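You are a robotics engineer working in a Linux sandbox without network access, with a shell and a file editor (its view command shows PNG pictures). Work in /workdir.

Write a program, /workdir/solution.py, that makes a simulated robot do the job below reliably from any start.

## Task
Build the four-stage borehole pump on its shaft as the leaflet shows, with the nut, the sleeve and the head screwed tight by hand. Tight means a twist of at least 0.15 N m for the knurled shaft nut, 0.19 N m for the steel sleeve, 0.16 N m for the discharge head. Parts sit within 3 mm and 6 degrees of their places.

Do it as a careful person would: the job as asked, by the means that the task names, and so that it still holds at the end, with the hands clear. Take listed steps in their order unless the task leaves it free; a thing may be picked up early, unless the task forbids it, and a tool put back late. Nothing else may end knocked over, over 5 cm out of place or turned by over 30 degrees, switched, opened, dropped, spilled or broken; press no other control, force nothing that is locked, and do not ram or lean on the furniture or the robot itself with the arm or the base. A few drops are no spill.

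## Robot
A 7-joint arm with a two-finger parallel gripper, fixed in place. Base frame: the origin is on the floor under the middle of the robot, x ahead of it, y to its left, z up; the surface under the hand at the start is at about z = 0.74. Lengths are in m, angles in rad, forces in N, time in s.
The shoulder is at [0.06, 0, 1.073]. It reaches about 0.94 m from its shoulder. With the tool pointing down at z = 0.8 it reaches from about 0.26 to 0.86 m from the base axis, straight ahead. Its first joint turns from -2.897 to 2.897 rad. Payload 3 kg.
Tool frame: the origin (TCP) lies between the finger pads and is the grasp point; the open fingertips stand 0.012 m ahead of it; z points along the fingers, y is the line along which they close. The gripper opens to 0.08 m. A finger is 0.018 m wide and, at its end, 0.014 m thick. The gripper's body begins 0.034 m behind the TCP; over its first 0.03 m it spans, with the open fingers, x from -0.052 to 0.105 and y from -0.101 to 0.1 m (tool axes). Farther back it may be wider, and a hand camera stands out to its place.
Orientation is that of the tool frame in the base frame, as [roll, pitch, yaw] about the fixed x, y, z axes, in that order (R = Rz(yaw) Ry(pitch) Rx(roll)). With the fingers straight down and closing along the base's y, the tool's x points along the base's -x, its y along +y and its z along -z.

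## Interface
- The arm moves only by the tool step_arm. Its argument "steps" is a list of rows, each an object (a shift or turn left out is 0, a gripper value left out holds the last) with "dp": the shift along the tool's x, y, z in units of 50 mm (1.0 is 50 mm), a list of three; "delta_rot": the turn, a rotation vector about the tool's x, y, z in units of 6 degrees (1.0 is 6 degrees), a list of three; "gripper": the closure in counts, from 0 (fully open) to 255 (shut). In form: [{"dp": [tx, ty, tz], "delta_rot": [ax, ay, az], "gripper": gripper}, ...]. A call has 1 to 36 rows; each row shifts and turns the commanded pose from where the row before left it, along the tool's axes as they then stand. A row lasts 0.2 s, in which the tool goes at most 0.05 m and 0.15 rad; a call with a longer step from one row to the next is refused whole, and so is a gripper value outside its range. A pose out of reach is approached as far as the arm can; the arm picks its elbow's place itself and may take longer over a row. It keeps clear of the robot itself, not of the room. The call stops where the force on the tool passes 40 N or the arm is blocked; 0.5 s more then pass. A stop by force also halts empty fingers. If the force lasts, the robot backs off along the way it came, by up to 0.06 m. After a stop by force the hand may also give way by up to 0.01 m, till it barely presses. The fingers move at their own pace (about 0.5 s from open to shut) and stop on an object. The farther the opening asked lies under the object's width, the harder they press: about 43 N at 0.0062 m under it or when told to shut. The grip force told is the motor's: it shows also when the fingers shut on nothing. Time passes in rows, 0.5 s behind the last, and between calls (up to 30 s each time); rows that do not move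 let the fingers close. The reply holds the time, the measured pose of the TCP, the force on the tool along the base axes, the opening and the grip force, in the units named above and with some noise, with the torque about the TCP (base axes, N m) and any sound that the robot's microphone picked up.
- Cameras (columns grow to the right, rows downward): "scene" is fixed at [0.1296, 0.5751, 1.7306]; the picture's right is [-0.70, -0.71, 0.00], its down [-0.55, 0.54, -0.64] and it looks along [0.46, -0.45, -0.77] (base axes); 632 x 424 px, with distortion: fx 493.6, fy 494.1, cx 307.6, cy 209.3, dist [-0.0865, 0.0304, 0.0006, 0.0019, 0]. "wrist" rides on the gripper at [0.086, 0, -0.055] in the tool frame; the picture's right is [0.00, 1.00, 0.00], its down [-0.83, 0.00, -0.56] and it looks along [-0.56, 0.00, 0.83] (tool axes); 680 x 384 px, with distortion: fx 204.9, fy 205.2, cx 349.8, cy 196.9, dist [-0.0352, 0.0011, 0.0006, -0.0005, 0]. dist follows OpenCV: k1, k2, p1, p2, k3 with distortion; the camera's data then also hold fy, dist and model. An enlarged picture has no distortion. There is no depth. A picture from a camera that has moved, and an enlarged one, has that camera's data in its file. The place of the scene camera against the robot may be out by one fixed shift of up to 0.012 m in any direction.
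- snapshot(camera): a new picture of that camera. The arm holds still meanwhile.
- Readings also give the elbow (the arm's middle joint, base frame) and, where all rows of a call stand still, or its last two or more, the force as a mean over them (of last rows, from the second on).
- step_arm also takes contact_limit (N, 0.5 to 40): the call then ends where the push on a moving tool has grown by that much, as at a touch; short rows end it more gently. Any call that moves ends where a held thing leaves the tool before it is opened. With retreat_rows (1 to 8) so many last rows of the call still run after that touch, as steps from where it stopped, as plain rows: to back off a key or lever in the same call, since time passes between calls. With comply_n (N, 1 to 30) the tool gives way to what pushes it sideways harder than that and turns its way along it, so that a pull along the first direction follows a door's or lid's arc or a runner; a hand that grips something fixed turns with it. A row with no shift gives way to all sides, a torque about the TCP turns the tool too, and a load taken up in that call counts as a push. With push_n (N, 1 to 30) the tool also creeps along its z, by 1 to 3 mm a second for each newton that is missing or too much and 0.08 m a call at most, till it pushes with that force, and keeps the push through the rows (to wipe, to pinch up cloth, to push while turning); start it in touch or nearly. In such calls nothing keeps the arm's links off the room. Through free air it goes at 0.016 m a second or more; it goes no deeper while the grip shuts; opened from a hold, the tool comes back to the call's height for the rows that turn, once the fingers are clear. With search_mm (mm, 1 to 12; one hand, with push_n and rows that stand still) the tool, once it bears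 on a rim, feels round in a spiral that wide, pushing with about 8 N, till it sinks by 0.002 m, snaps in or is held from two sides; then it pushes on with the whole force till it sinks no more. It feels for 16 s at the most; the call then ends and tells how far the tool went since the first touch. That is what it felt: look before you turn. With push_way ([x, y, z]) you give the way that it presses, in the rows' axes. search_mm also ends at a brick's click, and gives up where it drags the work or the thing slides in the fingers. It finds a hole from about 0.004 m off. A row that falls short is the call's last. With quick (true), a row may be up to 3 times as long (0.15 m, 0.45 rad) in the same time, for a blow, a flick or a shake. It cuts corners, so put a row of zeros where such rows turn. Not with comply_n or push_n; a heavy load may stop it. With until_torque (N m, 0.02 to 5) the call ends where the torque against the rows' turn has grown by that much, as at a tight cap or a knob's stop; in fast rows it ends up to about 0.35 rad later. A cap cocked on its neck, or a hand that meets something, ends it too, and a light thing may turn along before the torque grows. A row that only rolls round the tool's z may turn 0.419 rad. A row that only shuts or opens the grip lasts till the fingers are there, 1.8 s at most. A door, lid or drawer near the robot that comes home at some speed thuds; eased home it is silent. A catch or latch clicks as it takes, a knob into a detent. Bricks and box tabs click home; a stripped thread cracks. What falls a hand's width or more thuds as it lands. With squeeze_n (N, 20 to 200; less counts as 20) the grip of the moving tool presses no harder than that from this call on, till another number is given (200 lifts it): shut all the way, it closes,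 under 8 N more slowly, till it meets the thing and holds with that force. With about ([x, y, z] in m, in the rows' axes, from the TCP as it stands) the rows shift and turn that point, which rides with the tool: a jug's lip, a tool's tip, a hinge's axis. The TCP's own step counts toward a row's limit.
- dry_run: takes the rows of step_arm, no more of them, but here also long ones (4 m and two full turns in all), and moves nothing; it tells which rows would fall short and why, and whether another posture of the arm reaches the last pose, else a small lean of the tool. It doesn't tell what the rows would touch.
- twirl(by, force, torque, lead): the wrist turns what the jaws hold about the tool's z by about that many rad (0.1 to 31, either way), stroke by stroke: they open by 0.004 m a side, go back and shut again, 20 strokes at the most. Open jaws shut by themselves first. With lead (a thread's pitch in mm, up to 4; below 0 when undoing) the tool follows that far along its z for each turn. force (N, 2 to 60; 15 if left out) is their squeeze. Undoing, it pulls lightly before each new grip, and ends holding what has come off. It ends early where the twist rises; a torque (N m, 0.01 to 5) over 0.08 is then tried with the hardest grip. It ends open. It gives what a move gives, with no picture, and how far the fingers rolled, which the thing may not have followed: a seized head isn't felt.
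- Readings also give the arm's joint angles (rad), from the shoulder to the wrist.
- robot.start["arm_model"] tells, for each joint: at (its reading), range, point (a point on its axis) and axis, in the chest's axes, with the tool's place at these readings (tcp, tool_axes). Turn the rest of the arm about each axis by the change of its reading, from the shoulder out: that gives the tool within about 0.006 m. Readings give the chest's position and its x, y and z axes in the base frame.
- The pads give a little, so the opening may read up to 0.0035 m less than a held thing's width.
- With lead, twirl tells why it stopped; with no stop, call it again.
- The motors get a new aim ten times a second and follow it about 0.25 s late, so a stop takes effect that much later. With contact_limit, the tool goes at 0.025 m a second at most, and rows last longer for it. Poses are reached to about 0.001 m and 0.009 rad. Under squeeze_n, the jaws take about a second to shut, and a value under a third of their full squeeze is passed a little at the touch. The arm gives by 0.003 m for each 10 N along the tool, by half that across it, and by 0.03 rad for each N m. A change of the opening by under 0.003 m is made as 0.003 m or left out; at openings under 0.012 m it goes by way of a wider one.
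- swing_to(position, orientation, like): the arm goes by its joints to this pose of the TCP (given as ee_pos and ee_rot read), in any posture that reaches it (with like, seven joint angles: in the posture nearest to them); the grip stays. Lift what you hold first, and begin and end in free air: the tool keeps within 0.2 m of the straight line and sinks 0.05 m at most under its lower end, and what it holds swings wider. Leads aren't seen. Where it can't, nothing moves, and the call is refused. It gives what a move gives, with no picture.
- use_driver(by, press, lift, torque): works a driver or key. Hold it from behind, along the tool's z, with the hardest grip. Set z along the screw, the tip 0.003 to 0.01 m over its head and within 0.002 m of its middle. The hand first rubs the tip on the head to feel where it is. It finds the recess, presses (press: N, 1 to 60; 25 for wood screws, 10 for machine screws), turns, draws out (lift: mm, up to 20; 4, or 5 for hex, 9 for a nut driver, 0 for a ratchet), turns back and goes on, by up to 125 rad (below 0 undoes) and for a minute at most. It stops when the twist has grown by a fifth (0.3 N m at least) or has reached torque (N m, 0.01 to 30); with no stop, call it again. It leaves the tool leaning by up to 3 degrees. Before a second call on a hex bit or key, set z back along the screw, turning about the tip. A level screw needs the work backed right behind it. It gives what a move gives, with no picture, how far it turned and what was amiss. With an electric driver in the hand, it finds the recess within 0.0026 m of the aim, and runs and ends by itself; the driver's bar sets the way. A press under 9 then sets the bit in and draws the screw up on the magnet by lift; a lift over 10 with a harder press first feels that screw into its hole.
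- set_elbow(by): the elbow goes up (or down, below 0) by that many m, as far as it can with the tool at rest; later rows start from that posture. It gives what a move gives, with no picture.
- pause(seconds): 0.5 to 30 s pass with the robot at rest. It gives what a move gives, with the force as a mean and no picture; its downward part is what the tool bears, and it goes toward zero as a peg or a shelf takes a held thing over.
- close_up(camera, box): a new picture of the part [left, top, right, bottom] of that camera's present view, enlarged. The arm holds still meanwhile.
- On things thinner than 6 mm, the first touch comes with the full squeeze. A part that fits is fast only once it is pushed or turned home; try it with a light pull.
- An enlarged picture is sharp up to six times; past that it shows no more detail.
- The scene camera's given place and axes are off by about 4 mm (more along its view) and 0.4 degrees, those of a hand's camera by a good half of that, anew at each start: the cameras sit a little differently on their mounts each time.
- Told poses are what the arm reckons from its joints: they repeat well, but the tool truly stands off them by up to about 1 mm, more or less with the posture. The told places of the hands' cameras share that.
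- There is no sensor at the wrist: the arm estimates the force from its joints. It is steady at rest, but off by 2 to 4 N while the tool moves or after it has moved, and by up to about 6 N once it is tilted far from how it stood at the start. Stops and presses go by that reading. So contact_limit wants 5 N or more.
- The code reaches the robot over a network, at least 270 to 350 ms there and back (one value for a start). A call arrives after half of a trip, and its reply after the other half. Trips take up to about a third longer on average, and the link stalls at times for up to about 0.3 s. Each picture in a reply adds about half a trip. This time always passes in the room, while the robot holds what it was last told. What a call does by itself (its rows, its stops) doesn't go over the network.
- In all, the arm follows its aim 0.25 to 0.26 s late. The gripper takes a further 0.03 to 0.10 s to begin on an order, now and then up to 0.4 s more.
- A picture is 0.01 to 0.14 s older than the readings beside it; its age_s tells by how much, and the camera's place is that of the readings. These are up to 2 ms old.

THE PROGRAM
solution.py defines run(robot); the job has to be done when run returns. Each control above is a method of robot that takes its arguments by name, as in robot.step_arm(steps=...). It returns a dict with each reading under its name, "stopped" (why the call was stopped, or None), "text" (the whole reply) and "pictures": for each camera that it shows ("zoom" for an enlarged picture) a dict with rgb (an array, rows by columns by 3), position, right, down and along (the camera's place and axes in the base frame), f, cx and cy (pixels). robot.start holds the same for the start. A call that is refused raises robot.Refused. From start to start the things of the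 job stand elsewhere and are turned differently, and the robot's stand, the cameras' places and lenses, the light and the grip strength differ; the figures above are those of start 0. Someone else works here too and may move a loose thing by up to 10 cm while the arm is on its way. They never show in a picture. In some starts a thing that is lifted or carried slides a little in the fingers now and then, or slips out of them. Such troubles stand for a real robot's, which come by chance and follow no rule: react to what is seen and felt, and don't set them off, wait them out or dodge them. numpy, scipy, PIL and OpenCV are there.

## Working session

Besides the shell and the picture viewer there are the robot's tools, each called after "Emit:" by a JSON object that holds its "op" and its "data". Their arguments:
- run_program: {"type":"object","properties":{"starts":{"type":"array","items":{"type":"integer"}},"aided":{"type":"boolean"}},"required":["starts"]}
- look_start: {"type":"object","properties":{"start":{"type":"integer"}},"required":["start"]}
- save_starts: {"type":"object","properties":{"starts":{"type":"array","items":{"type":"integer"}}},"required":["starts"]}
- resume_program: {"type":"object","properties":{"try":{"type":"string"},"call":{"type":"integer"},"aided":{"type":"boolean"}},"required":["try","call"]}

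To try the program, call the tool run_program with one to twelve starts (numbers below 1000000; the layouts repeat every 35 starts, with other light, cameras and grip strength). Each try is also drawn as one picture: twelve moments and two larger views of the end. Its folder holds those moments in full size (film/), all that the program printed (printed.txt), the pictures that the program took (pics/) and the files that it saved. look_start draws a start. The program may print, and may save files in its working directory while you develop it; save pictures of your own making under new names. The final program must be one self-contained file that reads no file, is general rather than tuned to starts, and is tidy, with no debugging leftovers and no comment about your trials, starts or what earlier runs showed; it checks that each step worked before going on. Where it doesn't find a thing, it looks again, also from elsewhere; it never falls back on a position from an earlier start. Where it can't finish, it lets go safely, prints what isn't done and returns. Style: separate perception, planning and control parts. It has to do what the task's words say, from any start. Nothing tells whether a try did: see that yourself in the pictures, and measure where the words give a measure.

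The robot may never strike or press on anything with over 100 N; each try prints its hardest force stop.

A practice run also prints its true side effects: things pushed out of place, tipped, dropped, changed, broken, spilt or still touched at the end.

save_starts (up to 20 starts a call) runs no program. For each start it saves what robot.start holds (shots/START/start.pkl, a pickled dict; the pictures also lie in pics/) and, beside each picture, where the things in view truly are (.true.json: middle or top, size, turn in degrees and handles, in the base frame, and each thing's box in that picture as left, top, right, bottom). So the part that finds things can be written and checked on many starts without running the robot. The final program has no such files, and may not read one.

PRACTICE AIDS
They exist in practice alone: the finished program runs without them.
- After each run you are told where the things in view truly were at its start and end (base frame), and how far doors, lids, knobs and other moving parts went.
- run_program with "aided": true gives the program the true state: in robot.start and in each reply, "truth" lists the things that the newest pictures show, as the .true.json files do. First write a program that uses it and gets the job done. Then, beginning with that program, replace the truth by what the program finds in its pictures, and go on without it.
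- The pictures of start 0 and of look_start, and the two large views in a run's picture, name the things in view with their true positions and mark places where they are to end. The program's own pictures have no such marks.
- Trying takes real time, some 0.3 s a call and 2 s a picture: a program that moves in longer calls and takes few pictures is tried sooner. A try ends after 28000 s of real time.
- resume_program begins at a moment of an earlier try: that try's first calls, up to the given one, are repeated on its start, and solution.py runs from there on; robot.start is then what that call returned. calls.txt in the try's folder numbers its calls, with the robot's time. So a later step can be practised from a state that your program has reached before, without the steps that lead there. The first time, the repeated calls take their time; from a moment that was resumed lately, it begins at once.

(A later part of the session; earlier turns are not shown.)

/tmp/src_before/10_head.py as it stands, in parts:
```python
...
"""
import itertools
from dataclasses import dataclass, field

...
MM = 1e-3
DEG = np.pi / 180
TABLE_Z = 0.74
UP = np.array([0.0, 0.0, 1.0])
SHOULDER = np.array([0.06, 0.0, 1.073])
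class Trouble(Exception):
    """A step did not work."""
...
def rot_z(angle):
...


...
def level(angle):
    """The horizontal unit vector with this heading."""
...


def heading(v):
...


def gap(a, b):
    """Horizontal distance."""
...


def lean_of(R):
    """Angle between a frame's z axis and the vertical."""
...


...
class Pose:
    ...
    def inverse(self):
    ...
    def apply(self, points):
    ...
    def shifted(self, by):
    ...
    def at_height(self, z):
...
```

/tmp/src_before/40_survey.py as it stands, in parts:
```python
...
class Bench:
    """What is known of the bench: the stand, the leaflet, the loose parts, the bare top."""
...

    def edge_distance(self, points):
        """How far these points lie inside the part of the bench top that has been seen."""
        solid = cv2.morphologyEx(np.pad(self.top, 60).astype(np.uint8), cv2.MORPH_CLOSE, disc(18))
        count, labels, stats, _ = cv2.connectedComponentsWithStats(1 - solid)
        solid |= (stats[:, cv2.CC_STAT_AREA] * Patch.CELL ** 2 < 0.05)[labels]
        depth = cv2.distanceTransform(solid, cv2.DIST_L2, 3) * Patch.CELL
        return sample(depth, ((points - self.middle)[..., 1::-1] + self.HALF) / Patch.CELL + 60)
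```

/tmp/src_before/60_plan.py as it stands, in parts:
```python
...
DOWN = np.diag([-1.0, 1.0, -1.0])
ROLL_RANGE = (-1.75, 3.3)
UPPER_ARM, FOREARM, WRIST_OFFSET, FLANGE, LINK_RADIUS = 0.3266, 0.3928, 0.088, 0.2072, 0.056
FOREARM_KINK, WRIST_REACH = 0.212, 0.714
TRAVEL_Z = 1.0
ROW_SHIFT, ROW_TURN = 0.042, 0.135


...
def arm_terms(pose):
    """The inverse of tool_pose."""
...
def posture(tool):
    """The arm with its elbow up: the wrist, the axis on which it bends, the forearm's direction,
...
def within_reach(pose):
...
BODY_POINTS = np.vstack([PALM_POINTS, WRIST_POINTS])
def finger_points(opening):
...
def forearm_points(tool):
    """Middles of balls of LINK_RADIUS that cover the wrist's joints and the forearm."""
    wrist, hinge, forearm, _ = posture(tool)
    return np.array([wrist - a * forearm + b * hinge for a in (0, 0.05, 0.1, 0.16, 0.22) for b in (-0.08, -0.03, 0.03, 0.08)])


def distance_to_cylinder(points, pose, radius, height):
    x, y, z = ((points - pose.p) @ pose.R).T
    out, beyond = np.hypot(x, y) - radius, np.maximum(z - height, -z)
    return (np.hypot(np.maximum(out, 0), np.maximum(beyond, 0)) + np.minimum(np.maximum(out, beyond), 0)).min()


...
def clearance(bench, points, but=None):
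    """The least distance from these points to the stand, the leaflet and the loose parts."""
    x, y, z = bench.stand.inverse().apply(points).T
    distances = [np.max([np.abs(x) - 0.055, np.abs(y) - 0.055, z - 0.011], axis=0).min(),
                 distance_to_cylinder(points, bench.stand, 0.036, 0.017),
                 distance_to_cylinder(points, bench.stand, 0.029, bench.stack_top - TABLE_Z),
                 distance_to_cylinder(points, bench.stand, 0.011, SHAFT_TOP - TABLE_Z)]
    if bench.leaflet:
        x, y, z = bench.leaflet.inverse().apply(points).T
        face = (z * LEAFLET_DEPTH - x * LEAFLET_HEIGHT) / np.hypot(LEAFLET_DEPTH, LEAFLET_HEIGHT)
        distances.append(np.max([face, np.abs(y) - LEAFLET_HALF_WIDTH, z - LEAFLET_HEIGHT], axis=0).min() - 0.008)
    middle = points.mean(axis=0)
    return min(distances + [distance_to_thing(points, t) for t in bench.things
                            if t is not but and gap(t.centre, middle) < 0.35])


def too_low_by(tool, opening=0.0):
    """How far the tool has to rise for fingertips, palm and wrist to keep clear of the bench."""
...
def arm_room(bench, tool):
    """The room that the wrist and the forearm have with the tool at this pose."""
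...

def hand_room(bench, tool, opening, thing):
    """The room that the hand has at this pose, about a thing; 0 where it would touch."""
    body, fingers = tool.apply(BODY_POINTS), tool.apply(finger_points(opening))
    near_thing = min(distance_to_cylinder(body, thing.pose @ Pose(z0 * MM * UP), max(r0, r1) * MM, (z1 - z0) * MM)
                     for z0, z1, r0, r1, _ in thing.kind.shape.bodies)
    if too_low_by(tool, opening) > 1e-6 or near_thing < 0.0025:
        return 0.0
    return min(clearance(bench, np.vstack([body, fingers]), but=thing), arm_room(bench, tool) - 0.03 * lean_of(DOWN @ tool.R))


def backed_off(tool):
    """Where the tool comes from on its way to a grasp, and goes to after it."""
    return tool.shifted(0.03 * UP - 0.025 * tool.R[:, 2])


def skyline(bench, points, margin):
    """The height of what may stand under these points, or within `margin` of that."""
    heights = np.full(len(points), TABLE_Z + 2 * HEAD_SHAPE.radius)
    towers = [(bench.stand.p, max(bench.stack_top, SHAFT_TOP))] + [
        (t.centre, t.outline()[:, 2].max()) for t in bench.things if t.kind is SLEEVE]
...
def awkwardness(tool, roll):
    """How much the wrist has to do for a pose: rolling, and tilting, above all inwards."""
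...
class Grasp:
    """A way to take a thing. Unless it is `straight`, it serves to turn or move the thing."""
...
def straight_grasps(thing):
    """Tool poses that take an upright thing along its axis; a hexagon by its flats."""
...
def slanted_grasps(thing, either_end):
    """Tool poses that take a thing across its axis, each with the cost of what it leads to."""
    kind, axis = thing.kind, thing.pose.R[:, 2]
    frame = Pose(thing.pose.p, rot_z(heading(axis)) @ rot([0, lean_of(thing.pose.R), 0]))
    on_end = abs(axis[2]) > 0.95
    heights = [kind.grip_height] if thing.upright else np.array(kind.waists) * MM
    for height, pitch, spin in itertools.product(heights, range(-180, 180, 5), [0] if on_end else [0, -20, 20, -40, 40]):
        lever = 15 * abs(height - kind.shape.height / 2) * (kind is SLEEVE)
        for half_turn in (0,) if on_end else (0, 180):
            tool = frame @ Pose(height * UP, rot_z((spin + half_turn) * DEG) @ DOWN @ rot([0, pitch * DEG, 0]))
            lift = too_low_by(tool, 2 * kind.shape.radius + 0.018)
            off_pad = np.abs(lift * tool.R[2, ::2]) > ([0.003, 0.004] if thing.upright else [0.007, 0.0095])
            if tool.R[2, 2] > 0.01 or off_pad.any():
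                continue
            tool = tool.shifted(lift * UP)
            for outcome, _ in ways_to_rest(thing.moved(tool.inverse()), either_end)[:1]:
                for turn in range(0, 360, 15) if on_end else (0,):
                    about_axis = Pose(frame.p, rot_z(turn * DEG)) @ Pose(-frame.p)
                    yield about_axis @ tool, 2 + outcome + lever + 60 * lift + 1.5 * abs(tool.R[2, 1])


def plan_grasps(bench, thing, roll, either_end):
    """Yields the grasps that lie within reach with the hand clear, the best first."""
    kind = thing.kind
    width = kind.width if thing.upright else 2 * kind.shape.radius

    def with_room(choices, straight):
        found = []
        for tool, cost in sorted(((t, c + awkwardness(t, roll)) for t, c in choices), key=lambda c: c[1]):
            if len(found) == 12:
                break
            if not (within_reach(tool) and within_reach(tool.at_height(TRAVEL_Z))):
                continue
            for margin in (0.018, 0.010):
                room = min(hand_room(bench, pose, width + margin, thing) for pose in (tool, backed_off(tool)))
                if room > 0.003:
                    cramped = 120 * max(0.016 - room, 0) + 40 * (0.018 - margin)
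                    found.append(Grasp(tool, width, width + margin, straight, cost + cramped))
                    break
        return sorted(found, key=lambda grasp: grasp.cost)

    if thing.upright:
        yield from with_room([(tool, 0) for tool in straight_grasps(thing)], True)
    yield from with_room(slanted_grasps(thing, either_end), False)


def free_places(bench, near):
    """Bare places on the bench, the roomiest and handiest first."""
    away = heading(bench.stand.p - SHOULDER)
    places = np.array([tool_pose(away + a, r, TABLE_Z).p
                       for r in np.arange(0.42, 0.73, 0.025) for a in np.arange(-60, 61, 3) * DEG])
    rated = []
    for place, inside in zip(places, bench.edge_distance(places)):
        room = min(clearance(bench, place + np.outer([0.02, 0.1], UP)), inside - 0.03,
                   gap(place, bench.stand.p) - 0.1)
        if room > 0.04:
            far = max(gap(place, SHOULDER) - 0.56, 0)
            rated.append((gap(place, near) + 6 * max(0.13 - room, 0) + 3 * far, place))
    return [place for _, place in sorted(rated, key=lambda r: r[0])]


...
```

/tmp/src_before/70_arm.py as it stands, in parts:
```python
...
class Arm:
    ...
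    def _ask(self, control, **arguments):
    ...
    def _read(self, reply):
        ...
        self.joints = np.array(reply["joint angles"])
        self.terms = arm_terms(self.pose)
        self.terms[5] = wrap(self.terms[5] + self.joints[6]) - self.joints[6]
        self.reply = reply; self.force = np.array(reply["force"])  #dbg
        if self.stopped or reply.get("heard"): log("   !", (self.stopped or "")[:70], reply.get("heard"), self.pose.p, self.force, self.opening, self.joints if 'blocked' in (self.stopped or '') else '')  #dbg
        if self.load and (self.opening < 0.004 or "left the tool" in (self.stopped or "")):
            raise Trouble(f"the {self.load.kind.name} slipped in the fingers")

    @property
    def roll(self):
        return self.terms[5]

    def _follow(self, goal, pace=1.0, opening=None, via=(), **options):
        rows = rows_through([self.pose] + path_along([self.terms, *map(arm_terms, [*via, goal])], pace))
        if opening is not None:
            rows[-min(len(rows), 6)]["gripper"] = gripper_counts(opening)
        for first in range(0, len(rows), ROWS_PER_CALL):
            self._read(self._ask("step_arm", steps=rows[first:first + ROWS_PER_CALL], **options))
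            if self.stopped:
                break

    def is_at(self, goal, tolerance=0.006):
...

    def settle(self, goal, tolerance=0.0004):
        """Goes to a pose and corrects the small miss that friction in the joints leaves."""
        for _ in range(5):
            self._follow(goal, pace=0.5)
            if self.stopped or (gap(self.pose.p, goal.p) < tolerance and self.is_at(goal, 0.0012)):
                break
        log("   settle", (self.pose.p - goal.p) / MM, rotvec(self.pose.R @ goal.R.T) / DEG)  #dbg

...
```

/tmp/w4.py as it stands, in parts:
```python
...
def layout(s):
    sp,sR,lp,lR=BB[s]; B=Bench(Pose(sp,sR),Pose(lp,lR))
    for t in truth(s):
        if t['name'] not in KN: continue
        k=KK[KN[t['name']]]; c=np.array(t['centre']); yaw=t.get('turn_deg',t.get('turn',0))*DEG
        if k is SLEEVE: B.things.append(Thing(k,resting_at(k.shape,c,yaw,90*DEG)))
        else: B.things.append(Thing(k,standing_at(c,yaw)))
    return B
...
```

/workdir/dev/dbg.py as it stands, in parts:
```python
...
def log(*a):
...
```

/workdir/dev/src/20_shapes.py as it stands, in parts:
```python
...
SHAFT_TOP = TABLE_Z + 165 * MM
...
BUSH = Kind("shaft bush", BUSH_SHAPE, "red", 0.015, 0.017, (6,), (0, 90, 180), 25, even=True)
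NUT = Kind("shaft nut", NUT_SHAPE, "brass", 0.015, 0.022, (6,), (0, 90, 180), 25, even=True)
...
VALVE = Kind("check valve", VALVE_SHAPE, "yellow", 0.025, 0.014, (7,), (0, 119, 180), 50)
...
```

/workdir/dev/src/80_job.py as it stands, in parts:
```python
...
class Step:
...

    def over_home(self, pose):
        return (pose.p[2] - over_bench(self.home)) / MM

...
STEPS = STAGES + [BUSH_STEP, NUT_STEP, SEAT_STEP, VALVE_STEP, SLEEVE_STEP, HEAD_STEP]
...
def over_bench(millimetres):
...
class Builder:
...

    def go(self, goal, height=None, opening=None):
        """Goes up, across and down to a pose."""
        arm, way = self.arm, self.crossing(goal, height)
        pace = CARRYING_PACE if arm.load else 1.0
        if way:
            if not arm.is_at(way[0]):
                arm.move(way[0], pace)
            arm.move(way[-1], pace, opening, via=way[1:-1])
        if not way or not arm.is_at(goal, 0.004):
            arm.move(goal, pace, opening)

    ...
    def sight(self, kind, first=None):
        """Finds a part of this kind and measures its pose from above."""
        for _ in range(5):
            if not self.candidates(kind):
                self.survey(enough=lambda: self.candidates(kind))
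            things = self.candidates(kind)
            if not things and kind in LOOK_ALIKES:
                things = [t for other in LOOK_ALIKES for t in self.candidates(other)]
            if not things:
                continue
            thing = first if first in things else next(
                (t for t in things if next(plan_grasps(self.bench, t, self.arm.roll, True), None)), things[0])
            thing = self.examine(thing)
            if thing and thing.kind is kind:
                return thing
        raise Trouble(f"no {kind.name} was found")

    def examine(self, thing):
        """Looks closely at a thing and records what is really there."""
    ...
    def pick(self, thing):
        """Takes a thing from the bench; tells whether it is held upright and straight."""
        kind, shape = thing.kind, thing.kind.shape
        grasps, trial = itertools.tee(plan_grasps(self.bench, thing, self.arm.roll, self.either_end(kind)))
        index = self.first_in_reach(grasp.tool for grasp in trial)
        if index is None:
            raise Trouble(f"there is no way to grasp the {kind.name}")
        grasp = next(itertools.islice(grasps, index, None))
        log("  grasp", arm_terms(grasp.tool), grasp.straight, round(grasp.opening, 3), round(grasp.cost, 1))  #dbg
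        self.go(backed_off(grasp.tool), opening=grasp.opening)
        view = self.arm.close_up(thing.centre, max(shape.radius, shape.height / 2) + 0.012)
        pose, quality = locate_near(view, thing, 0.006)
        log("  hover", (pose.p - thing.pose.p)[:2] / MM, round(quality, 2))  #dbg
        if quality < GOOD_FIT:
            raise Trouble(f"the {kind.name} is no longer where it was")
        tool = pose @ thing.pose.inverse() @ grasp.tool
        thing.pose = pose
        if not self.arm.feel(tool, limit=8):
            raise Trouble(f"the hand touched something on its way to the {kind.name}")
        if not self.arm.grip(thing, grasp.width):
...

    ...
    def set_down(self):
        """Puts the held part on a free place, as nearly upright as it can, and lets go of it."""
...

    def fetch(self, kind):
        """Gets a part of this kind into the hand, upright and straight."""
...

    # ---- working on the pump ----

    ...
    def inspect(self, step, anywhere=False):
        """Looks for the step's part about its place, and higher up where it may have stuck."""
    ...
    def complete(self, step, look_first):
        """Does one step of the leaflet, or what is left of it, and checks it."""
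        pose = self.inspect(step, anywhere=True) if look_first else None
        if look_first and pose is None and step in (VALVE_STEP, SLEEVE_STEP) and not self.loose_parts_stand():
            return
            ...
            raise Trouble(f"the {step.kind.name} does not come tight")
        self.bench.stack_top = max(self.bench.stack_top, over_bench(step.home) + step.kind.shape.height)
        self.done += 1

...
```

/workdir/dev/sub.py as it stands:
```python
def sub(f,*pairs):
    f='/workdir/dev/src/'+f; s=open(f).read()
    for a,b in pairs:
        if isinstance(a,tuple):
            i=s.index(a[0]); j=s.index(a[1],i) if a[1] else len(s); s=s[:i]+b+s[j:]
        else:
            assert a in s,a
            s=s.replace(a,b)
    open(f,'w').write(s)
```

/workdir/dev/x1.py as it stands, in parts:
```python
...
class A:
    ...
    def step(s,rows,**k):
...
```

View /tmp/a.png

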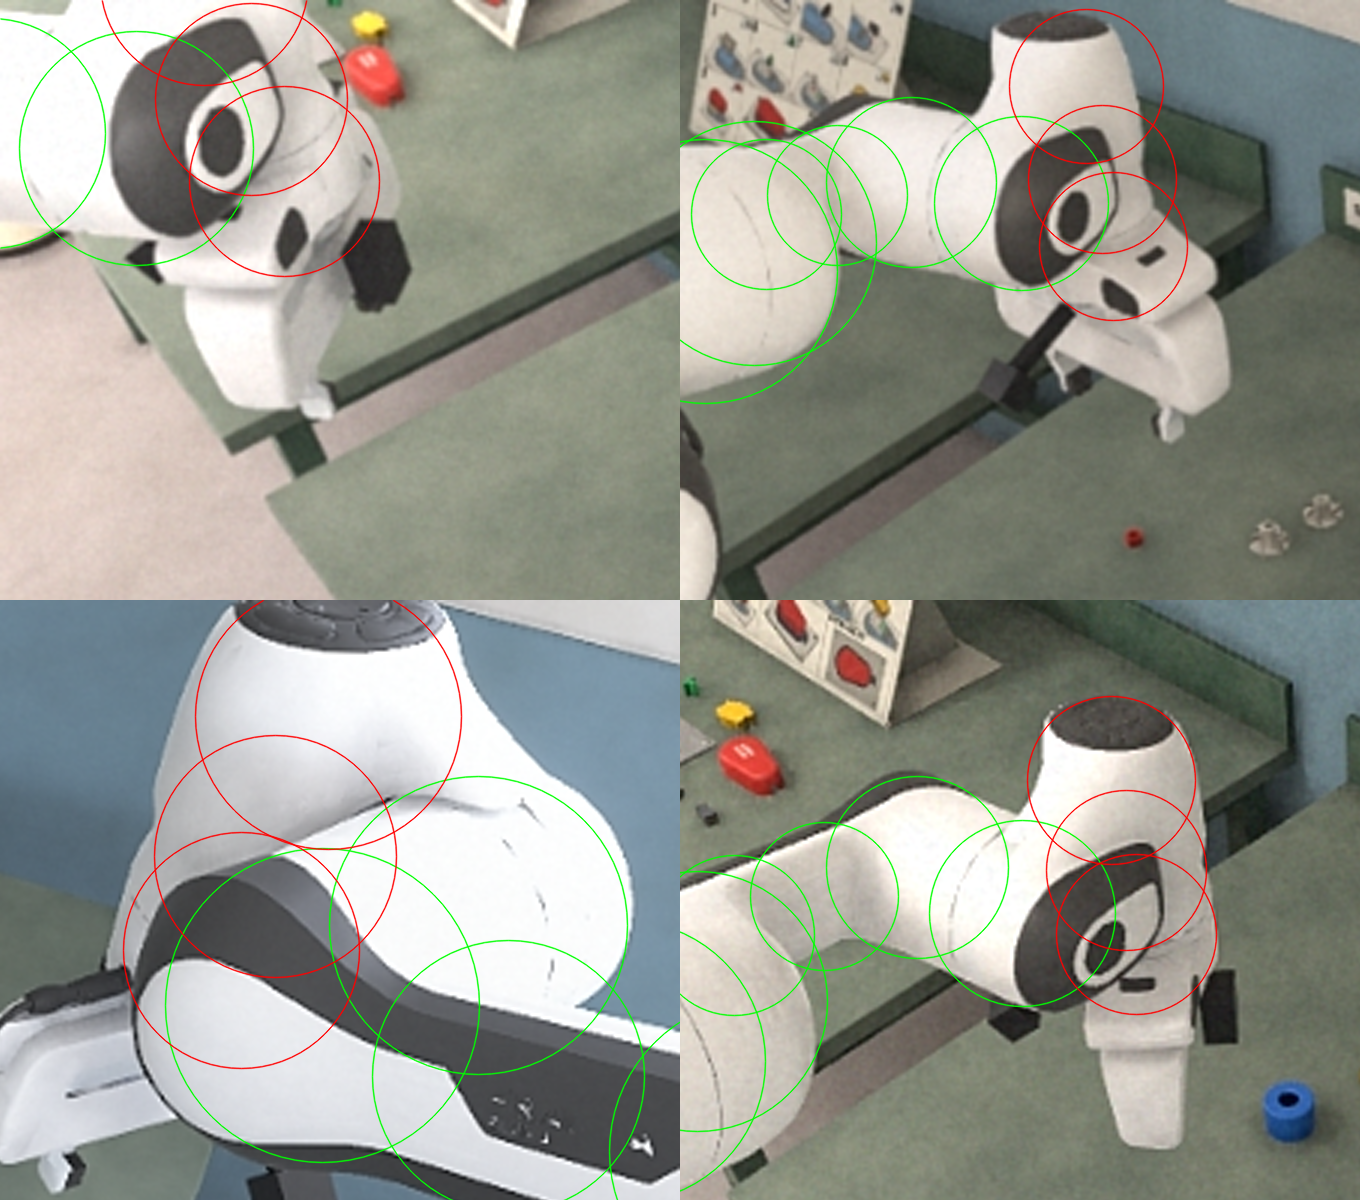

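```bash
cd /workdir; python3 - <<'E'
exec(open('dev/sub.py').read())
sub('60_plan.py',
('0.088, 0.2072, 0.056','0.088, 0.2072, 0.053'),
(('    """Middles of balls of LINK_RADIUS','def distance_to_cylinder'),
'''    """Middles of balls of LINK_RADIUS that cover the wrist's joints and the forearm, which
    passes the wrist on its left."""
    wrist, hinge, forearm, _ = posture(tool)
    balls = np.array([(-0.04, 0), (0, -0.003), (0, 0.04), (0, 0.085), (0.05, 0.08), (0.1, 0.07), (0.15, 0.055),
                      (0.2, 0.035), (0.21, -0.005), (0.26, 0)])
    return wrist + balls @ [-forearm, hinge]


'''),
('''                for turn in range(0, 360, 15) if on_end else (0,):
                    about_axis = Pose(frame.p, rot_z(turn * DEG)) @ Pose(-frame.p)
                    yield about_axis @ tool, 2 + outcome + lever + 60 * lift + 1.5 * abs(tool.R[2, 1])
''','''                cost = 2 + outcome + lever + 60 * lift + 1.5 * abs(tool.R[2, 1])
                for turn in range(0, 360, 5 if far else 15) if on_end else (0,):
                    grasp = Pose(frame.p, rot_z(turn * DEG)) @ Pose(-frame.p) @ tool
                    yield grasp, cost
                    if far and on_end and abs(pitch) >= 25:
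                        yield grasp.shifted(-0.006 * level(heading(grasp.R[:, 2]))), cost + 1
'''),
('''    on_end = abs(axis[2]) > 0.95
''','''    on_end, far = abs(axis[2]) > 0.95, gap(thing.centre, SHOULDER) > 0.8
'''))
E
sed -i "s/yaw=t.get('turn_deg',t.get('turn',0))\*DEG/yaw=t['yaw']*DEG/" /tmp/w4.py
cat > /tmp/w6.py <<'E'
__name__='x'
exec(open('/tmp/w4.py').read())
import time
def need(kind):
    i=max(j for j,x in enumerate(STEPS) if x.kind is kind)
    return max([TABLE_Z+.053]+[over_bench(x.home)+x.kind.shape.height for x in STEPS[:i]])
def best(B,t):
    g=list(itertools.islice(plan_grasps(B,t,0.5,t.kind.even),12))
    if not g: return 'NONE'
    return ('S' if g[0].straight else 's')+'%.0f'%(1e3*hand_room(B,g[0].tool,g[0].opening,t))
for s in range(20):
    B=layout(s); out=[]; t0=time.time()
    for t in B.things:
        B.stack_top=TABLE_Z+.053; a=best(B,t); B.stack_top=need(t.kind); b=best(B,t)
        if 'NONE' in (a,b) or min(int(a[1:]),int(b[1:]))<9: out.append('%s r%.2f %s/%s'%(t.kind.name.split()[-1],gap(t.centre,SHOULDER),a,b))
    print(s,'%.0fs'%(time.time()-t0),', '.join(out))
E
python3 /tmp/w6.py
```

```text
0 7s nut r0.69 S6/s22
1 11s 
2 6s 
3 5s 
4 5s 
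5 7s 
6 5s head r0.73 S22/S7
7 4s 
8 5s valve r0.49 S12/S5
9 13s 
10 8s valve r0.68 S17/S4
11 13s impeller r0.89 NONE/NONE
12 10s 
13 6s impeller r0.64 s9/s5
14 5s 
15 7s 
16 4s 
17 6s bush r0.73 S3/S3, nut r0.71 S12/S3
18 5s nut r0.70 S15/S5
19 5s nut r0.67 S5/s11
```

```bash
cd /workdir; cat > /tmp/w7.py <<'E'
__name__='x'
exec(open('/tmp/w4.py').read())
B=layout(11); t=max(B.things,key=lambda t:gap(t.centre,SHOULDER)); kind=t.kind
print(t.centre,B.leaflet.inverse().apply(t.centre),[ (x.kind.name,round(gap(x.centre,t.centre),3)) for x in B.things if gap(x.centre,t.centre)<.2])
rows=[]
for tool,c in slanted_grasps(t,False):
    if not within_reach(tool): continue
    w=kind.width+.01; b2=backed_off(tool)
    body=np.vstack([tool.apply(BODY_POINTS),tool.apply(finger_points(w))])
    B2=Bench(B.stand,None); B3=Bench(Pose(np.zeros(3)),B.leaflet)
    rows.append([*arm_terms(tool)[3:],np.linalg.norm(posture(tool)[0]-SHOULDER),clearance(B,body,but=t),clearance(B3,body),arm_room(B,tool),arm_room(B2,tool),arm_room(B,b2),hand_room(B,tool,w,t),*posture(tool)[1]@rot_z(arm_terms(tool)[0])])
R=np.array(rows); print(len(R)); print(R[np.argsort(-np.minimum(R[:,4],R[:,6]))][:14].round(3))
for s,k in ((17,BUSH),(10,VALVE),(8,VALVE),(19,NUT)):
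    B=layout(s); t=[x for x in B.things if x.kind is k][0]
    if k is VALVE: B.stack_top=.918
    g=next(plan_grasps(B,t,.5,k.even)); body=np.vstack([g.tool.apply(BODY_POINTS),g.tool.apply(finger_points(g.opening))])
    print(s,arm_terms(g.tool),clearance(B,body,but=t),clearance(Bench(B.stand,None),body),arm_room(B,g.tool),g.cost)
E
python3 /tmp/w7.py
```

```text
[0.81  0.472 0.751] [-0.032  -0.2635  0.011 ] [('stage impeller', 0.0), ('diffuser bowl', 0.095), ('diffuser bowl', 0.159), ('discharge head', 0.179)]
32
[[-0.234 -0.75   2.84   0.711  0.003  0.003  0.002  0.002  0.014 -0.021 -0.295  0.841 -0.454]
 [-0.148 -0.682  2.928  0.712  0.007  0.007  0.002  0.002  0.003 -0.019 -0.196  0.939 -0.283]
 [ 0.03  -0.61   0.049  0.714  0.016  0.024  0.002  0.002  0.018 -0.016  0.035  0.998  0.052]
 [-0.167 -0.767  2.928  0.709  0.009  0.009  0.001  0.001  0.005 -0.022 -0.227  0.908 -0.353]
 [ 0.096 -0.692  3.279  0.711  0.011  0.023  0.001  0.001  0.017 -0.02   0.137  0.971  0.194]
 [-0.088 -0.693  3.015  0.711  0.014  0.014  0.     0.     0.001 -0.02  -0.127  0.976 -0.179]
 [-0.208 -0.667  2.84   0.714  0.     0.     0.001  0.001  0.003 -0.02  -0.244  0.899 -0.363]
 [-0.033 -0.872  3.103  0.713  0.016  0.024 -0.     0.004 -0.025 -0.027 -0.376  0.834 -0.403]
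 [-0.099 -0.779  3.015  0.708  0.016  0.016 -0.001  0.002 -0.009 -0.024 -0.134  0.967 -0.216]
 [-0.332 -0.807  2.752  0.71  -0.002 -0.002 -0.002  0.001  0.026 -0.028 -0.369  0.7   -0.611]
 [ 0.108 -0.778  3.279  0.708  0.007  0.023 -0.002 -0.001  0.005 -0.026  0.147  0.961  0.235]
 [-0.027 -0.698  3.103  0.71   0.02   0.021 -0.002 -0.002 -0.002 -0.023 -0.041  0.998 -0.057]
 [-0.023 -0.61  -0.038  0.714  0.009  0.02  -0.002 -0.002  0.01  -0.021 -0.027  0.999 -0.04 ]
 [ 0.035 -0.697  3.191  0.71   0.014  0.023 -0.003 -0.003  0.003 -0.024  0.052  0.996  0.073]]
17 [0.7337 0.7258 0.755  0.     0.     0.5229] 0.004619219300511708 0.008000000000000007 0.003353348626708344 1.5198881854480686
10 [0.9939 0.6765 0.765  0.     0.     0.193 ] 0.008366072756777317 0.008366072756777317 0.004110561368379888 1.4574365848365427
8 [0.1614 0.4853 0.765  0.     0.     1.3396] 0.004806639608212638 0.007295517628312924 0.06943319599042047 1.4271593219461578
19 [-0.0721  0.6667  0.755   0.      0.      0.4386] 0.007992089394462743 0.008000000000000007 0.004546807399177892 1.380525649034009
```

```bash
cd /workdir; python3 - <<'E'
exec(open('dev/sub.py').read())
sub('10_head.py',('import itertools\n','import copy\nimport itertools\n'))
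sub('40_survey.py',
('''    def edge_distance(self''','''    def with_only(self, things, stack_top=None):
        """The bench as it would be with just these things, and the pump built up so high."""
        other = copy.copy(self)
        other.things, other.stack_top = things, stack_top or self.stack_top
        return other

    def edge_distance(self'''))
sub('60_plan.py',
('bench.stand, 0.011, SHAFT_TOP','bench.stand, 0.005, SHAFT_TOP'),
(('def hand_room(','def backed_off'),
'''def hand_room(bench, tool, opening, thing):
    """The room that the hand has at this pose, about a thing; 0 where it would touch."""
    body, fingers = tool.apply(BODY_POINTS), tool.apply(finger_points(opening))
    near_thing = min(distance_to_cylinder(body, thing.pose @ Pose(z0 * MM * UP), max(r0, r1) * MM, (z1 - z0) * MM)
                     for z0, z1, r0, r1, _ in thing.kind.shape.bodies)
    if too_low_by(tool, opening) > 1e-6 or near_thing < 0.0025:
        return 0.0
    return clearance(bench, np.vstack([body, fingers]), but=thing)


def grasp_room(bench, tool, opening, thing, cautious):
    """The room that hand and arm have at a grasp and on the way to it. To be `cautious` is to
    allow for an elbow that does not stand quite where it is expected."""
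    allowance = (0.005 + 0.02 * lean_of(DOWN @ tool.R)) * cautious
    return min(min(hand_room(bench, pose, opening, thing), arm_room(bench, pose) - allowance)
               for pose in (tool, backed_off(tool)))


'''),
(('def plan_grasps(','def free_places'),
'''def plan_grasps(bench, thing, roll, either_end, tight_ones=True):
    """Yields the grasps that lie within reach with hand and arm clear, the best first."""
    kind = thing.kind
    width = kind.width if thing.upright else 2 * kind.shape.radius

    def with_room(choices, straight, cautious):
        found = []
        for tool, cost in sorted(((t, c + awkwardness(t, roll)) for t, c in choices), key=lambda c: c[1]):
            if len(found) == 12:
                break
            if not (within_reach(tool) and within_reach(tool.at_height(TRAVEL_Z))):
                continue
            for margin in (0.018, 0.010):
                room = grasp_room(bench, tool, width + margin, thing, cautious)
                if room > LEAST_ROOM:
                    cramped = 120 * max(0.016 - room, 0) + 40 * (0.018 - margin)
                    found.append(Grasp(tool, width, width + margin, straight, cost + cramped))
                    break
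        return sorted(found, key=lambda grasp: grasp.cost)

    for cautious in (True, False) if tight_ones else (True,):
        if thing.upright:
            yield from with_room([(tool, 0) for tool in straight_grasps(thing)], True, cautious)
        yield from with_room(slanted_grasps(thing, either_end), False, cautious)


def can_grasp(bench, thing, tight_ones=True):
    return any(plan_grasps(bench, thing, 0.0, thing.kind.even, tight_ones))


def things_in_the_way(bench, thing):
    """The neighbours that keep the hand from the best grasp of a thing."""
    for grasp in plan_grasps(bench.with_only([thing]), thing, 0.0, thing.kind.even):
        return [other for other in bench.things if other is not thing and grasp_room(
            bench.with_only([other]), grasp.tool, grasp.opening, thing, False) < LEAST_ROOM + 0.005]
    return []


'''),
('TRAVEL_Z = 1.0\n','TRAVEL_Z = 1.0\nLEAST_ROOM = 0.003\n'),
('''        if room > 0.04:
            far''','''        behind, beside, _ = (place - bench.stand.p) @ rot_z(away)
        if room > 0.04 and (behind < 0 or abs(beside) > 0.17):
            far'''),
('"""Bare places on the bench, the roomiest and handiest first."""','"""Bare places on the bench that the pump does not hide, the roomiest and handiest first."""'))
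sub('70_arm.py',
('''    def settle(self''','''    def raise_elbow(self):
        self._read(self._ask("set_elbow", by=0.3))
        log("   elbow", self.joints, self.reply["elbow"], self.reply["text"][:100])  #dbg

    def settle(self'''))
sub('80_job.py',
('''    def go(self, goal, height=None, opening=None):
        """Goes up, across and down to a pose."""''','''    def go(self, goal, height=None, opening=None, elbow_up=False):
        """Goes up, across and down to a pose."""'''),
('''        if not way or not arm.is_at(goal, 0.004):
''','''        if elbow_up:
            arm.raise_elbow()
        if not way or not arm.is_at(goal, 0.004):
'''),
('''            thing = first if first in things else next(
                (t for t in things if next(plan_grasps(self.bench, t, self.arm.roll, True), None)), things[0])
''','''            thing = first if first in things else next((t for t in things if can_grasp(self.bench, t)), things[0])
'''),
('''opening=grasp.opening)
        view''','''opening=grasp.opening, elbow_up=arm_room(self.bench, grasp.tool) < 0.04)
        view'''),
(('    def fetch(self, kind):','    # ---- working on the pump'),
'''    def move_aside(self, thing):
        """Takes a thing to a free place, if it is still there."""
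        thing = self.examine(thing)
        if thing:
            self.pick(thing)
            self.set_down()

    def fetch(self, kind):
        """Gets a part of this kind into the hand, upright and straight."""
        thing = None
        for _ in range(8):
            thing = self.sight(kind, first=thing)
            neighbours = [] if can_grasp(self.bench, thing) else things_in_the_way(self.bench, thing)
            movable = next((t for t in neighbours if can_grasp(self.bench, t)), None)
            if movable:
                self.move_aside(movable)
            elif self.pick(thing):
                return
            else:
                thing = self.set_down()
        raise Trouble(f"the {kind.name} could not be stood upright")

    def next_to_bring_in(self):
        """A part that can be reached now, but hardly once the pump has grown by its turn."""
        for thing in self.bench.things:
            turns = [index for index, step in enumerate(STEPS) if step.kind is thing.kind and index > self.done]
            if turns and thing.moves < 2:
                grown = self.bench.with_only([thing], max(step.top for step in STEPS[:turns[-1]]))
                if not can_grasp(grown, thing, tight_ones=False) and can_grasp(self.bench, thing):
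                    return thing
        return None

'''),
('''    def over_home(self, pose):''','''    @property
    def top(self):
        return over_bench(self.home) + self.kind.shape.height

    def over_home(self, pose):'''),
('max(self.bench.stack_top, over_bench(step.home) + step.kind.shape.height)','max(self.bench.stack_top, step.top)'))
E
sed -n '/def assemble/,/def withdraw/p' dev/src/80_job.py
```

```text
    def assemble(self):
        troubles, reached, unsure = 0, self.done, False
        while self.done < len(STEPS):
            checkpoint(self, self.done)  #dbg
            try:
                self.empty_hand()
                if self.to_undo:
                    self.undo(self.to_undo[0])
                    del self.to_undo[0]
                else:
                    self.complete(STEPS[self.done], unsure)
                unsure = self.done < reached
            except Trouble as trouble:
                print(f"Step {self.done + 1}: {trouble}.")
                troubles, unsure = troubles + 1, True
                if troubles == TRIES_PER_STEP:
                    raise
            if self.done > reached:
                troubles, reached = 0, self.done

    def withdraw(self):
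```

```bash
cd /workdir; python3 - <<'E'
exec(open('dev/sub.py').read())
sub('80_job.py',
(('    def next_to_bring_in(self):','    # ---- working on the pump'),
'''    def bring_in(self):
        """Moves the parts that the pump will hide by their turn, while they can still be reached."""
        for thing in list(self.bench.things):
            later = [index for index, step in enumerate(STEPS) if step.kind is thing.kind and index > self.done]
            if later:
                grown_up = self.bench.with_only([thing], max(step.top for step in STEPS[:later[-1]]))
                if not can_grasp(grown_up, thing, tight_ones=False) and can_grasp(self.bench, thing):
                    log("  bring in", thing.kind.name, thing.centre)  #dbg
                    self.move_aside(thing)

'''),
('''        pose = self.inspect(step, anywhere=True) if look_first else None
''','''        if not look_first:
            self.bring_in()
        pose = self.inspect(step, anywhere=True) if look_first else None
'''))
E
cat > /tmp/w6.py <<'E'
__name__='x'
exec(open('/tmp/w4.py').read())
import time
def need(kind):
    i=max(j for j,x in enumerate(STEPS) if x.kind is kind)
    return max(x.top for x in STEPS[:i])
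def best(B,t,tight=True):
    g=next(plan_grasps(B,t,0.5,t.kind.even,tight),None)
    if not g: return 'NONE'
    return ('S' if g.straight else 's')+'%.0f'%(1e3*grasp_room(B,g.tool,g.opening,t,False))
for s in range(20):
    B=layout(s); out=[]; t0=time.time()
    fl=[t for t in B.things if not can_grasp(B.with_only([t],need(t.kind)),t,False)]; t1=time.time()-t0
    for t in B.things:
        a=best(B,t); b=best(B.with_only(B.things,need(t.kind)),t)
        if t in fl or 'NONE' in (a,b) or min(int(a[1:]),int(b[1:]))<7: out.append('%s%s r%.2f %s/%s'%('*'*(t in fl),t.kind.name.split()[-1],gap(t.centre,SHOULDER),a,b))
    print(s,'%.1fs'%t1,', '.join(out))
E
python3 /tmp/w6.py
```

```text
0 1.8s 
1 2.2s 
2 0.9s 
3 1.1s 
4 1.2s 
5 1.9s 
6 1.7s 
7 1.2s 
8 0.9s valve r0.49 S12/S5
9 3.7s 
10 1.9s 
11 3.3s *impeller r0.89 s8/s7
12 3.1s 
13 1.6s impeller r0.64 s9/s5
14 2.6s 
15 1.3s 
16 0.7s 
17 1.9s bush r0.73 S5/s14
18 1.4s 
19 1.2s nut r0.67 S8/s6
```

```bash
cd /workdir; python3 dev/build.py dev
```

```text
(no output)
```

Emit:
{"op": "run_program", "data": {"starts": [11,12,14,15,16,17]}}

```text
start 11: the program ran to its end; ended at 1708 s after 701 calls; force stops 0; side effects: none; picture: runs/035_start11/film.png
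truly, at the start (base frame, m): stage impeller middle [0.289, 0.616, 0.751], turned -32.0 degrees; diffuser bowl middle [0.614, 0.302, 0.751], turned -56.0 degrees; stage impeller middle [0.447, 0.633, 0.751], turned -44.0 degrees; diffuser bowl middle [0.51, 0.247, 0.751], turned -124.0 degrees; stage impeller middle [0.81, 0.472, 0.751], turned 79.0 degrees; diffuser bowl middle [0.853, 0.387, 0.751], turned -7.0 degrees; stage impeller middle [0.493, 0.34, 0.751], turned 84.0 degrees; diffuser bowl middle [0.773, 0.317, 0.751], turned 50.0 degrees; shaft bush middle [0.345, 0.338, 0.746], turned -62.0 degrees; valve seat middle [0.365, 0.545, 0.758], turned -49.0 degrees; check valve middle [0.415, 0.735, 0.752], turned -157.0 degrees; knurled shaft nut middle [0.613, 0.558, 0.746], turned -3.0 degrees; steel sleeve middle [0.71, 0.176, 0.768], turned -30.0 degrees; discharge head middle [0.64, 0.416, 0.759], turned 137.0 degrees
truly, at the end (base frame, m): valve seat middle [0.534, 0.463, 0.899], turned -53.0 degrees; check valve middle [0.534, 0.462, 0.925], turned -175.0 degrees; steel sleeve middle [0.534, 0.463, 0.856], turned -150.0 degrees; discharge head middle [0.534, 0.463, 0.939], turned 145.0 degrees; leaflet middle [0.677, 0.735, 0.873], turned -34.0 degrees
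mp [-0.0647  0.0344  0.7131] 0.478454610152898 0.94
[696 1678 p152]    feel [-0.18    0.2926  0.0869] [0.6 0.9 0.8]
[697 1679 p152]    settle [-0.18    0.0926  0.1869] [ 0.1306  0.0664 -0.1702]
[698 1704 p152]    ! the twist at the wrist rose to the torque asked for None [0.5336 0.4636 0.9549] [0.7 1.1 0.1] 0.0643 
[698 1704 p152]    twirl [0.5336 0.4636 0.9549] 0.0643 2.112 3
[700 1706 p153]   on pump [-0.1371  0.186  -0.0753] 0.29092075165039954 0.96
The pump is built.
END [701, 1708.2, 153]

start 12: the program ran to its end; ended at 2682 s after 1057 calls; force stops 6, the hardest at 51 N; side effects: none; picture: runs/035_start12/film.png
truly, at the start (base frame, m): stage impeller middle [0.52, 0.201, 0.751], turned -172.0 degrees; diffuser bowl middle [0.44, 0.275, 0.751], turned -44.0 degrees; stage impeller middle [0.41, 0.398, 0.751], turned 122.0 degrees; diffuser bowl middle [0.602, 0.166, 0.751], turned 64.0 degrees; stage impeller middle [0.761, 0.403, 0.751], turned 14.0 degrees; diffuser bowl middle [0.586, 0.494, 0.751], turned -5.0 degrees; stage impeller middle [0.39, 0.589, 0.751], turned -127.0 degrees; diffuser bowl middle [0.741, 0.239, 0.751], turned 180.0 degrees; shaft bush middle [0.739, 0.477, 0.746], turned -142.0 degrees; valve seat middle [0.463, 0.533, 0.758], turned 138.0 degrees; check valve middle [0.42, 0.66, 0.752], turned 75.0 degrees; knurled shaft nut middle [0.686, 0.439, 0.746], turned 57.0 degrees; steel sleeve middle [0.712, 0.099, 0.768], turned -31.0 degrees; discharge head middle [0.7, 0.337, 0.759], turned -19.0 degrees
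truly, at the end (base frame, m): valve seat middle [0.57, 0.357, 0.899], turned 141.0 degrees; check valve middle [0.57, 0.357, 0.925], turned 56.0 degrees; steel sleeve middle [0.569, 0.357, 0.856], turned -91.0 degrees; discharge head middle [0.569, 0.357, 0.939], turned -24.0 degrees; leaflet middle [0.789, 0.63, 0.873], turned -41.0 degrees
.1387 -0.071   0.4545] 0.2164429318828591 0.97
[1052 2654 p222]    feel [-0.1329 -0.7516  0.2455] [ 2.4 -3.5  2.1]
[1053 2655 p222]    settle [0.0671 0.2484 0.3455] [ 0.3619 -0.0351  0.0417]
[1054 2678 p222]    ! the twist at the wrist rose to the torque asked for None [0.5688 0.3561 0.9554] [ 1.5 -1.   0.9] 0.0653 
[1054 2678 p222]    twirl [0.5688 0.3561 0.9554] 0.0653 1.92 3
[1056 2679 p223]   on pump [0.062  0.1207 0.0581] 0.23963686306899326 0.97
The pump is built.
END [1057, 2681.7, 223]

start 14: the program ran to its end; ended at 282 s after 170 calls; force stops 0; side effects: none; picture: runs/035_start14/film.png
truly, at the start (base frame, m): stage impeller middle [0.45, 0.629, 0.751], turned 91.0 degrees; diffuser bowl middle [0.857, 0.27, 0.751], turned -20.0 degrees; stage impeller middle [0.584, 0.592, 0.751], turned 177.0 degrees; diffuser bowl middle [0.892, 0.166, 0.751], turned -64.0 degrees; stage impeller middle [0.427, 0.503, 0.751], turned -154.0 degrees; diffuser bowl middle [0.791, 0.111, 0.751], turned 173.0 degrees; stage impeller middle [0.388, 0.37, 0.751], turned 175.0 degrees; diffuser bowl middle [0.455, 0.221, 0.751], turned -74.0 degrees; shaft bush middle [0.74, 0.336, 0.746], turned -109.0 degrees; valve seat middle [0.377, 0.571, 0.758], turned -84.0 degrees; check valve middle [0.614, 0.537, 0.752], turned 41.0 degrees; knurled shaft nut middle [0.537, 0.487, 0.746], turned 178.0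 degrees; steel sleeve middle [0.663, 0.168, 0.768], turned -172.0 degrees; discharge head middle [0.745, 0.453, 0.759], turned -125.0 degrees
truly, at the end (base frame, m): stage impeller middle [0.45, 0.629, 0.751], turned 91.0 degrees; diffuser bowl middle [0.567, 0.357, 0.839], turned 64.0 degrees; stage impeller middle [0.584, 0.592, 0.751], turned 177.0 degrees; diffuser bowl middle [0.892, 0.166, 0.751], turned -64.0 degrees; stage impeller middle [0.57, 0.357, 0.827], turned -165.0 degrees; diffuser bowl middle [0.791, 0.111, 0.751], turned 173.0 degrees; stage impeller middle [0.569, 0.357, 0.805], turned 135.0 degrees; diffuser bowl middle [0.569, 0.357, 0.817], turned -60.0 degrees; shaft bush middle [0.74, 0.336, 0.746], turned -109.0 degrees; valve seat middle [0.377, 0.571, 0.758], turned -84.0 degrees; check valve middle [0.614, 0.537, 0.752], turned 41.0 degrees; knurled shaft nut middle [0.537, 0.487, 0.746], turned 178.0 degrees; steel sleeve middle [0.663, 0.168, 0.768], turned -172.0 degrees; discharge head middle [0.745, 0.453, 0.759], turned -125.0 degrees; leaflet middle [0.817, 0.631, 0.873], turned -35.0 degrees
 reach it.
[167 277 p55] STEP 3 diffuser bowl [0.201, 0.358, 0.443, 1.897, -0.18, 0.925, -0.396]
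[169 279 p56]   on pump [-0.07 -0.07 10.15] 3.0629174489001376 0.71
Step 4: the diffuser bowl is stuck where the fingers cannot reach it.
Stopped because the diffuser bowl is stuck where the fingers cannot reach it. Not done: diffuser bowl, stage impeller, diffuser bowl, stage impeller, diffuser bowl, shaft bush, shaft nut, valve seat, check valve, steel sleeve, discharge head.
END [170, 281.5, 56]

start 15: the program ran to its end; ended at 1216 s after 521 calls; force stops 0; side effects: none; picture: runs/035_start15/film.png
truly, at the start (base frame, m): stage impeller middle [0.717, 0.227, 0.751], turned 88.0 degrees; diffuser bowl middle [0.551, 0.089, 0.751], turned 150.0 degrees; stage impeller middle [0.773, 0.101, 0.751], turned 81.0 degrees; diffuser bowl middle [0.67, -0.182, 0.751], turned 128.0 degrees; stage impeller middle [0.798, -0.128, 0.751], turned -133.0 degrees; diffuser bowl middle [0.615, -0.297, 0.751], turned -178.0 degrees; stage impeller middle [0.664, 0.075, 0.751], turned 14.0 degrees; diffuser bowl middle [0.454, -0.425, 0.751], turned 16.0 degrees; shaft bush middle [0.825, 0.045, 0.746], turned -109.0 degrees; valve seat middle [0.446, 0.157, 0.758], turned 151.0 degrees; check valve middle [0.532, -0.18, 0.752], turned -34.0 degrees; knurled shaft nut middle [0.674, -0.011, 0.746], turned 123.0 degrees; steel sleeve middle [0.423, -0.106, 0.768], turned 179.0 degrees; discharge head middle [0.754, -0.227, 0.759], turned -95.0 degrees
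truly, at the end (base frame, m): valve seat middle [0.605, -0.1, 0.9], turned 121.0 degrees; check valve middle [0.606, -0.1, 0.925], turned -25.0 degrees; steel sleeve middle [0.605, -0.1, 0.856], turned 113.0 degrees; discharge head middle [0.605, -0.1, 0.939], turned -90.0 degrees; leaflet middle [0.967, -0.154, 0.873], turned -88.0 degrees
0.1913  0.32  ] 0.5059571711271988 0.95
[516 1198 p120]    feel [-0.0644 -0.1593  0.18  ] [ 1.  -2.   0.1]
[517 1199 p120]    settle [-0.0644 -0.1593  0.28  ] [ 0.2422 -0.047  -0.3658]
[518 1212 p120]    ! the twist at the wrist rose to the torque asked for None [ 0.605  -0.0992  0.9555] [ 0.3 -1.8 -0.4] 0.0648 
[518 1212 p120]    twirl [ 0.605  -0.0992  0.9555] 0.0648 0.017 2
[520 1214 p121]   on pump [ 0.2312 -0.2194  0.1763] 0.45874201413630167 0.95
The pump is built.
END [521, 1215.8, 121]

start 16: the program ran to its end; ended at 965 s after 404 calls; force stops 0; side effects: none; picture: runs/035_start16/film.png
truly, at the start (base frame, m): stage impeller middle [0.671, -0.304, 0.751], turned 143.0 degrees; diffuser bowl middle [0.467, -0.437, 0.751], turned 158.0 degrees; stage impeller middle [0.596, 0.002, 0.751], turned 40.0 degrees; diffuser bowl middle [0.434, -0.175, 0.751], turned -52.0 degrees; stage impeller middle [0.76, 0.189, 0.751], turned 87.0 degrees; diffuser bowl middle [0.499, -0.013, 0.751], turned 7.0 degrees; stage impeller middle [0.7, -0.004, 0.751], turned -140.0 degrees; diffuser bowl middle [0.593, -0.325, 0.751], turned 87.0 degrees; shaft bush middle [0.523, -0.249, 0.746], turned 178.0 degrees; valve seat middle [0.573, 0.133, 0.758], turned -17.0 degrees; check valve middle [0.733, 0.063, 0.752], turned 18.0 degrees; knurled shaft nut middle [0.794, 0.012, 0.746], turned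 27.0 degrees; steel sleeve middle [0.785, -0.433, 0.768], turned -175.0 degrees; discharge head middle [0.763, -0.142, 0.759], turned 25.0 degrees
truly, at the end (base frame, m): valve seat middle [0.605, -0.151, 0.899], turned -43.0 degrees; check valve middle [0.605, -0.151, 0.925], turned 3.0 degrees; steel sleeve middle [0.605, -0.15, 0.856], turned -91.0 degrees; discharge head middle [0.605, -0.15, 0.939], turned 20.0 degrees; leaflet middle [0.965, -0.099, 0.873], turned -98.0 degrees
 on pump [ 0.3323 -0.126   0.5836] 0.4418861976288639 0.95
[399 936 p85]    feel [ 0.0299 -0.2681  0.2164] [ 0.4 -2.3 -0.7]
[400 937 p85]    settle [ 0.0299 -0.0681 -0.3836] [0.2456 0.4055 0.2181]
[401 961 p85]    ! the twist at the wrist rose to the torque asked for None [ 0.6048 -0.1502  0.9548] [ 0.1 -1.7 -2.2] 0.0646 
[401 961 p85]    twirl [ 0.6048 -0.1502  0.9548] 0.0646 1.03 3
[403 963 p86]   on pump [0.1745 0.0593 0.1783] 0.32351060352330147 0.96
The pump is built.
END [404, 964.8, 86]

start 17: the program ran to its end; ended at 2059 s after 792 calls; force stops 0; side effects: none; picture: runs/035_start17/film.png
truly, at the start (base frame, m): stage impeller middle [0.501, 0.564, 0.751], turned 3.0 degrees; diffuser bowl middle [0.605, 0.333, 0.751], turned -101.0 degrees; stage impeller middle [0.416, 0.446, 0.751], turned 31.0 degrees; diffuser bowl middle [0.587, 0.2, 0.751], turned -82.0 degrees; stage impeller middle [0.708, 0.34, 0.751], turned 157.0 degrees; diffuser bowl middle [0.453, 0.285, 0.751], turned -102.0 degrees; stage impeller middle [0.314, 0.475, 0.751], turned -126.0 degrees; diffuser bowl middle [0.709, 0.179, 0.751], turned -128.0 degrees; shaft bush middle [0.599, 0.486, 0.746], turned 42.0 degrees; valve seat middle [0.375, 0.658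, 0.758], turned -92.0 degrees; check valve middle [0.464, 0.713, 0.752], turned 25.0 degrees; knurled shaft nut middle [0.555, 0.504, 0.746], turned -62.0 degrees; steel sleeve middle [0.858, 0.353, 0.768], turned 88.0 degrees; discharge head middle [0.677, 0.466, 0.759], turned 169.0 degrees
truly, at the end (base frame, m): valve seat middle [0.534, 0.392, 0.899], turned -102.0 degrees; check valve middle [0.534, 0.392, 0.925], turned 8.0 degrees; steel sleeve middle [0.534, 0.392, 0.856], turned 53.0 degrees; discharge head middle [0.534, 0.392, 0.939], turned 164.0 degrees; leaflet middle [0.737, 0.705, 0.873], turned -50.0 degrees
398 -0.3087  0.6272] 0.23019360384470522 0.96
[787 2028 p154]    feel [ 0.2247 -0.0037 -0.4272] [ 0.1 -0.8 -1.4]
[788 2029 p154]    settle [ 0.1247 -0.0037  0.0728] [ 0.3414  0.0722 -0.1635]
[789 2055 p154]    ! the twist at the wrist rose to the torque asked for None [0.5343 0.3922 0.9555] [ 1.1  0.1 -1.4] 0.0653 
[789 2055 p154]    twirl [0.5343 0.3922 0.9555] 0.0653 2.112 3
[791 2056 p155]   on pump [-0.0553 -0.071  -0.0268] 0.44968149599637797 0.96
The pump is built.
END [792, 2058.6, 155]
```

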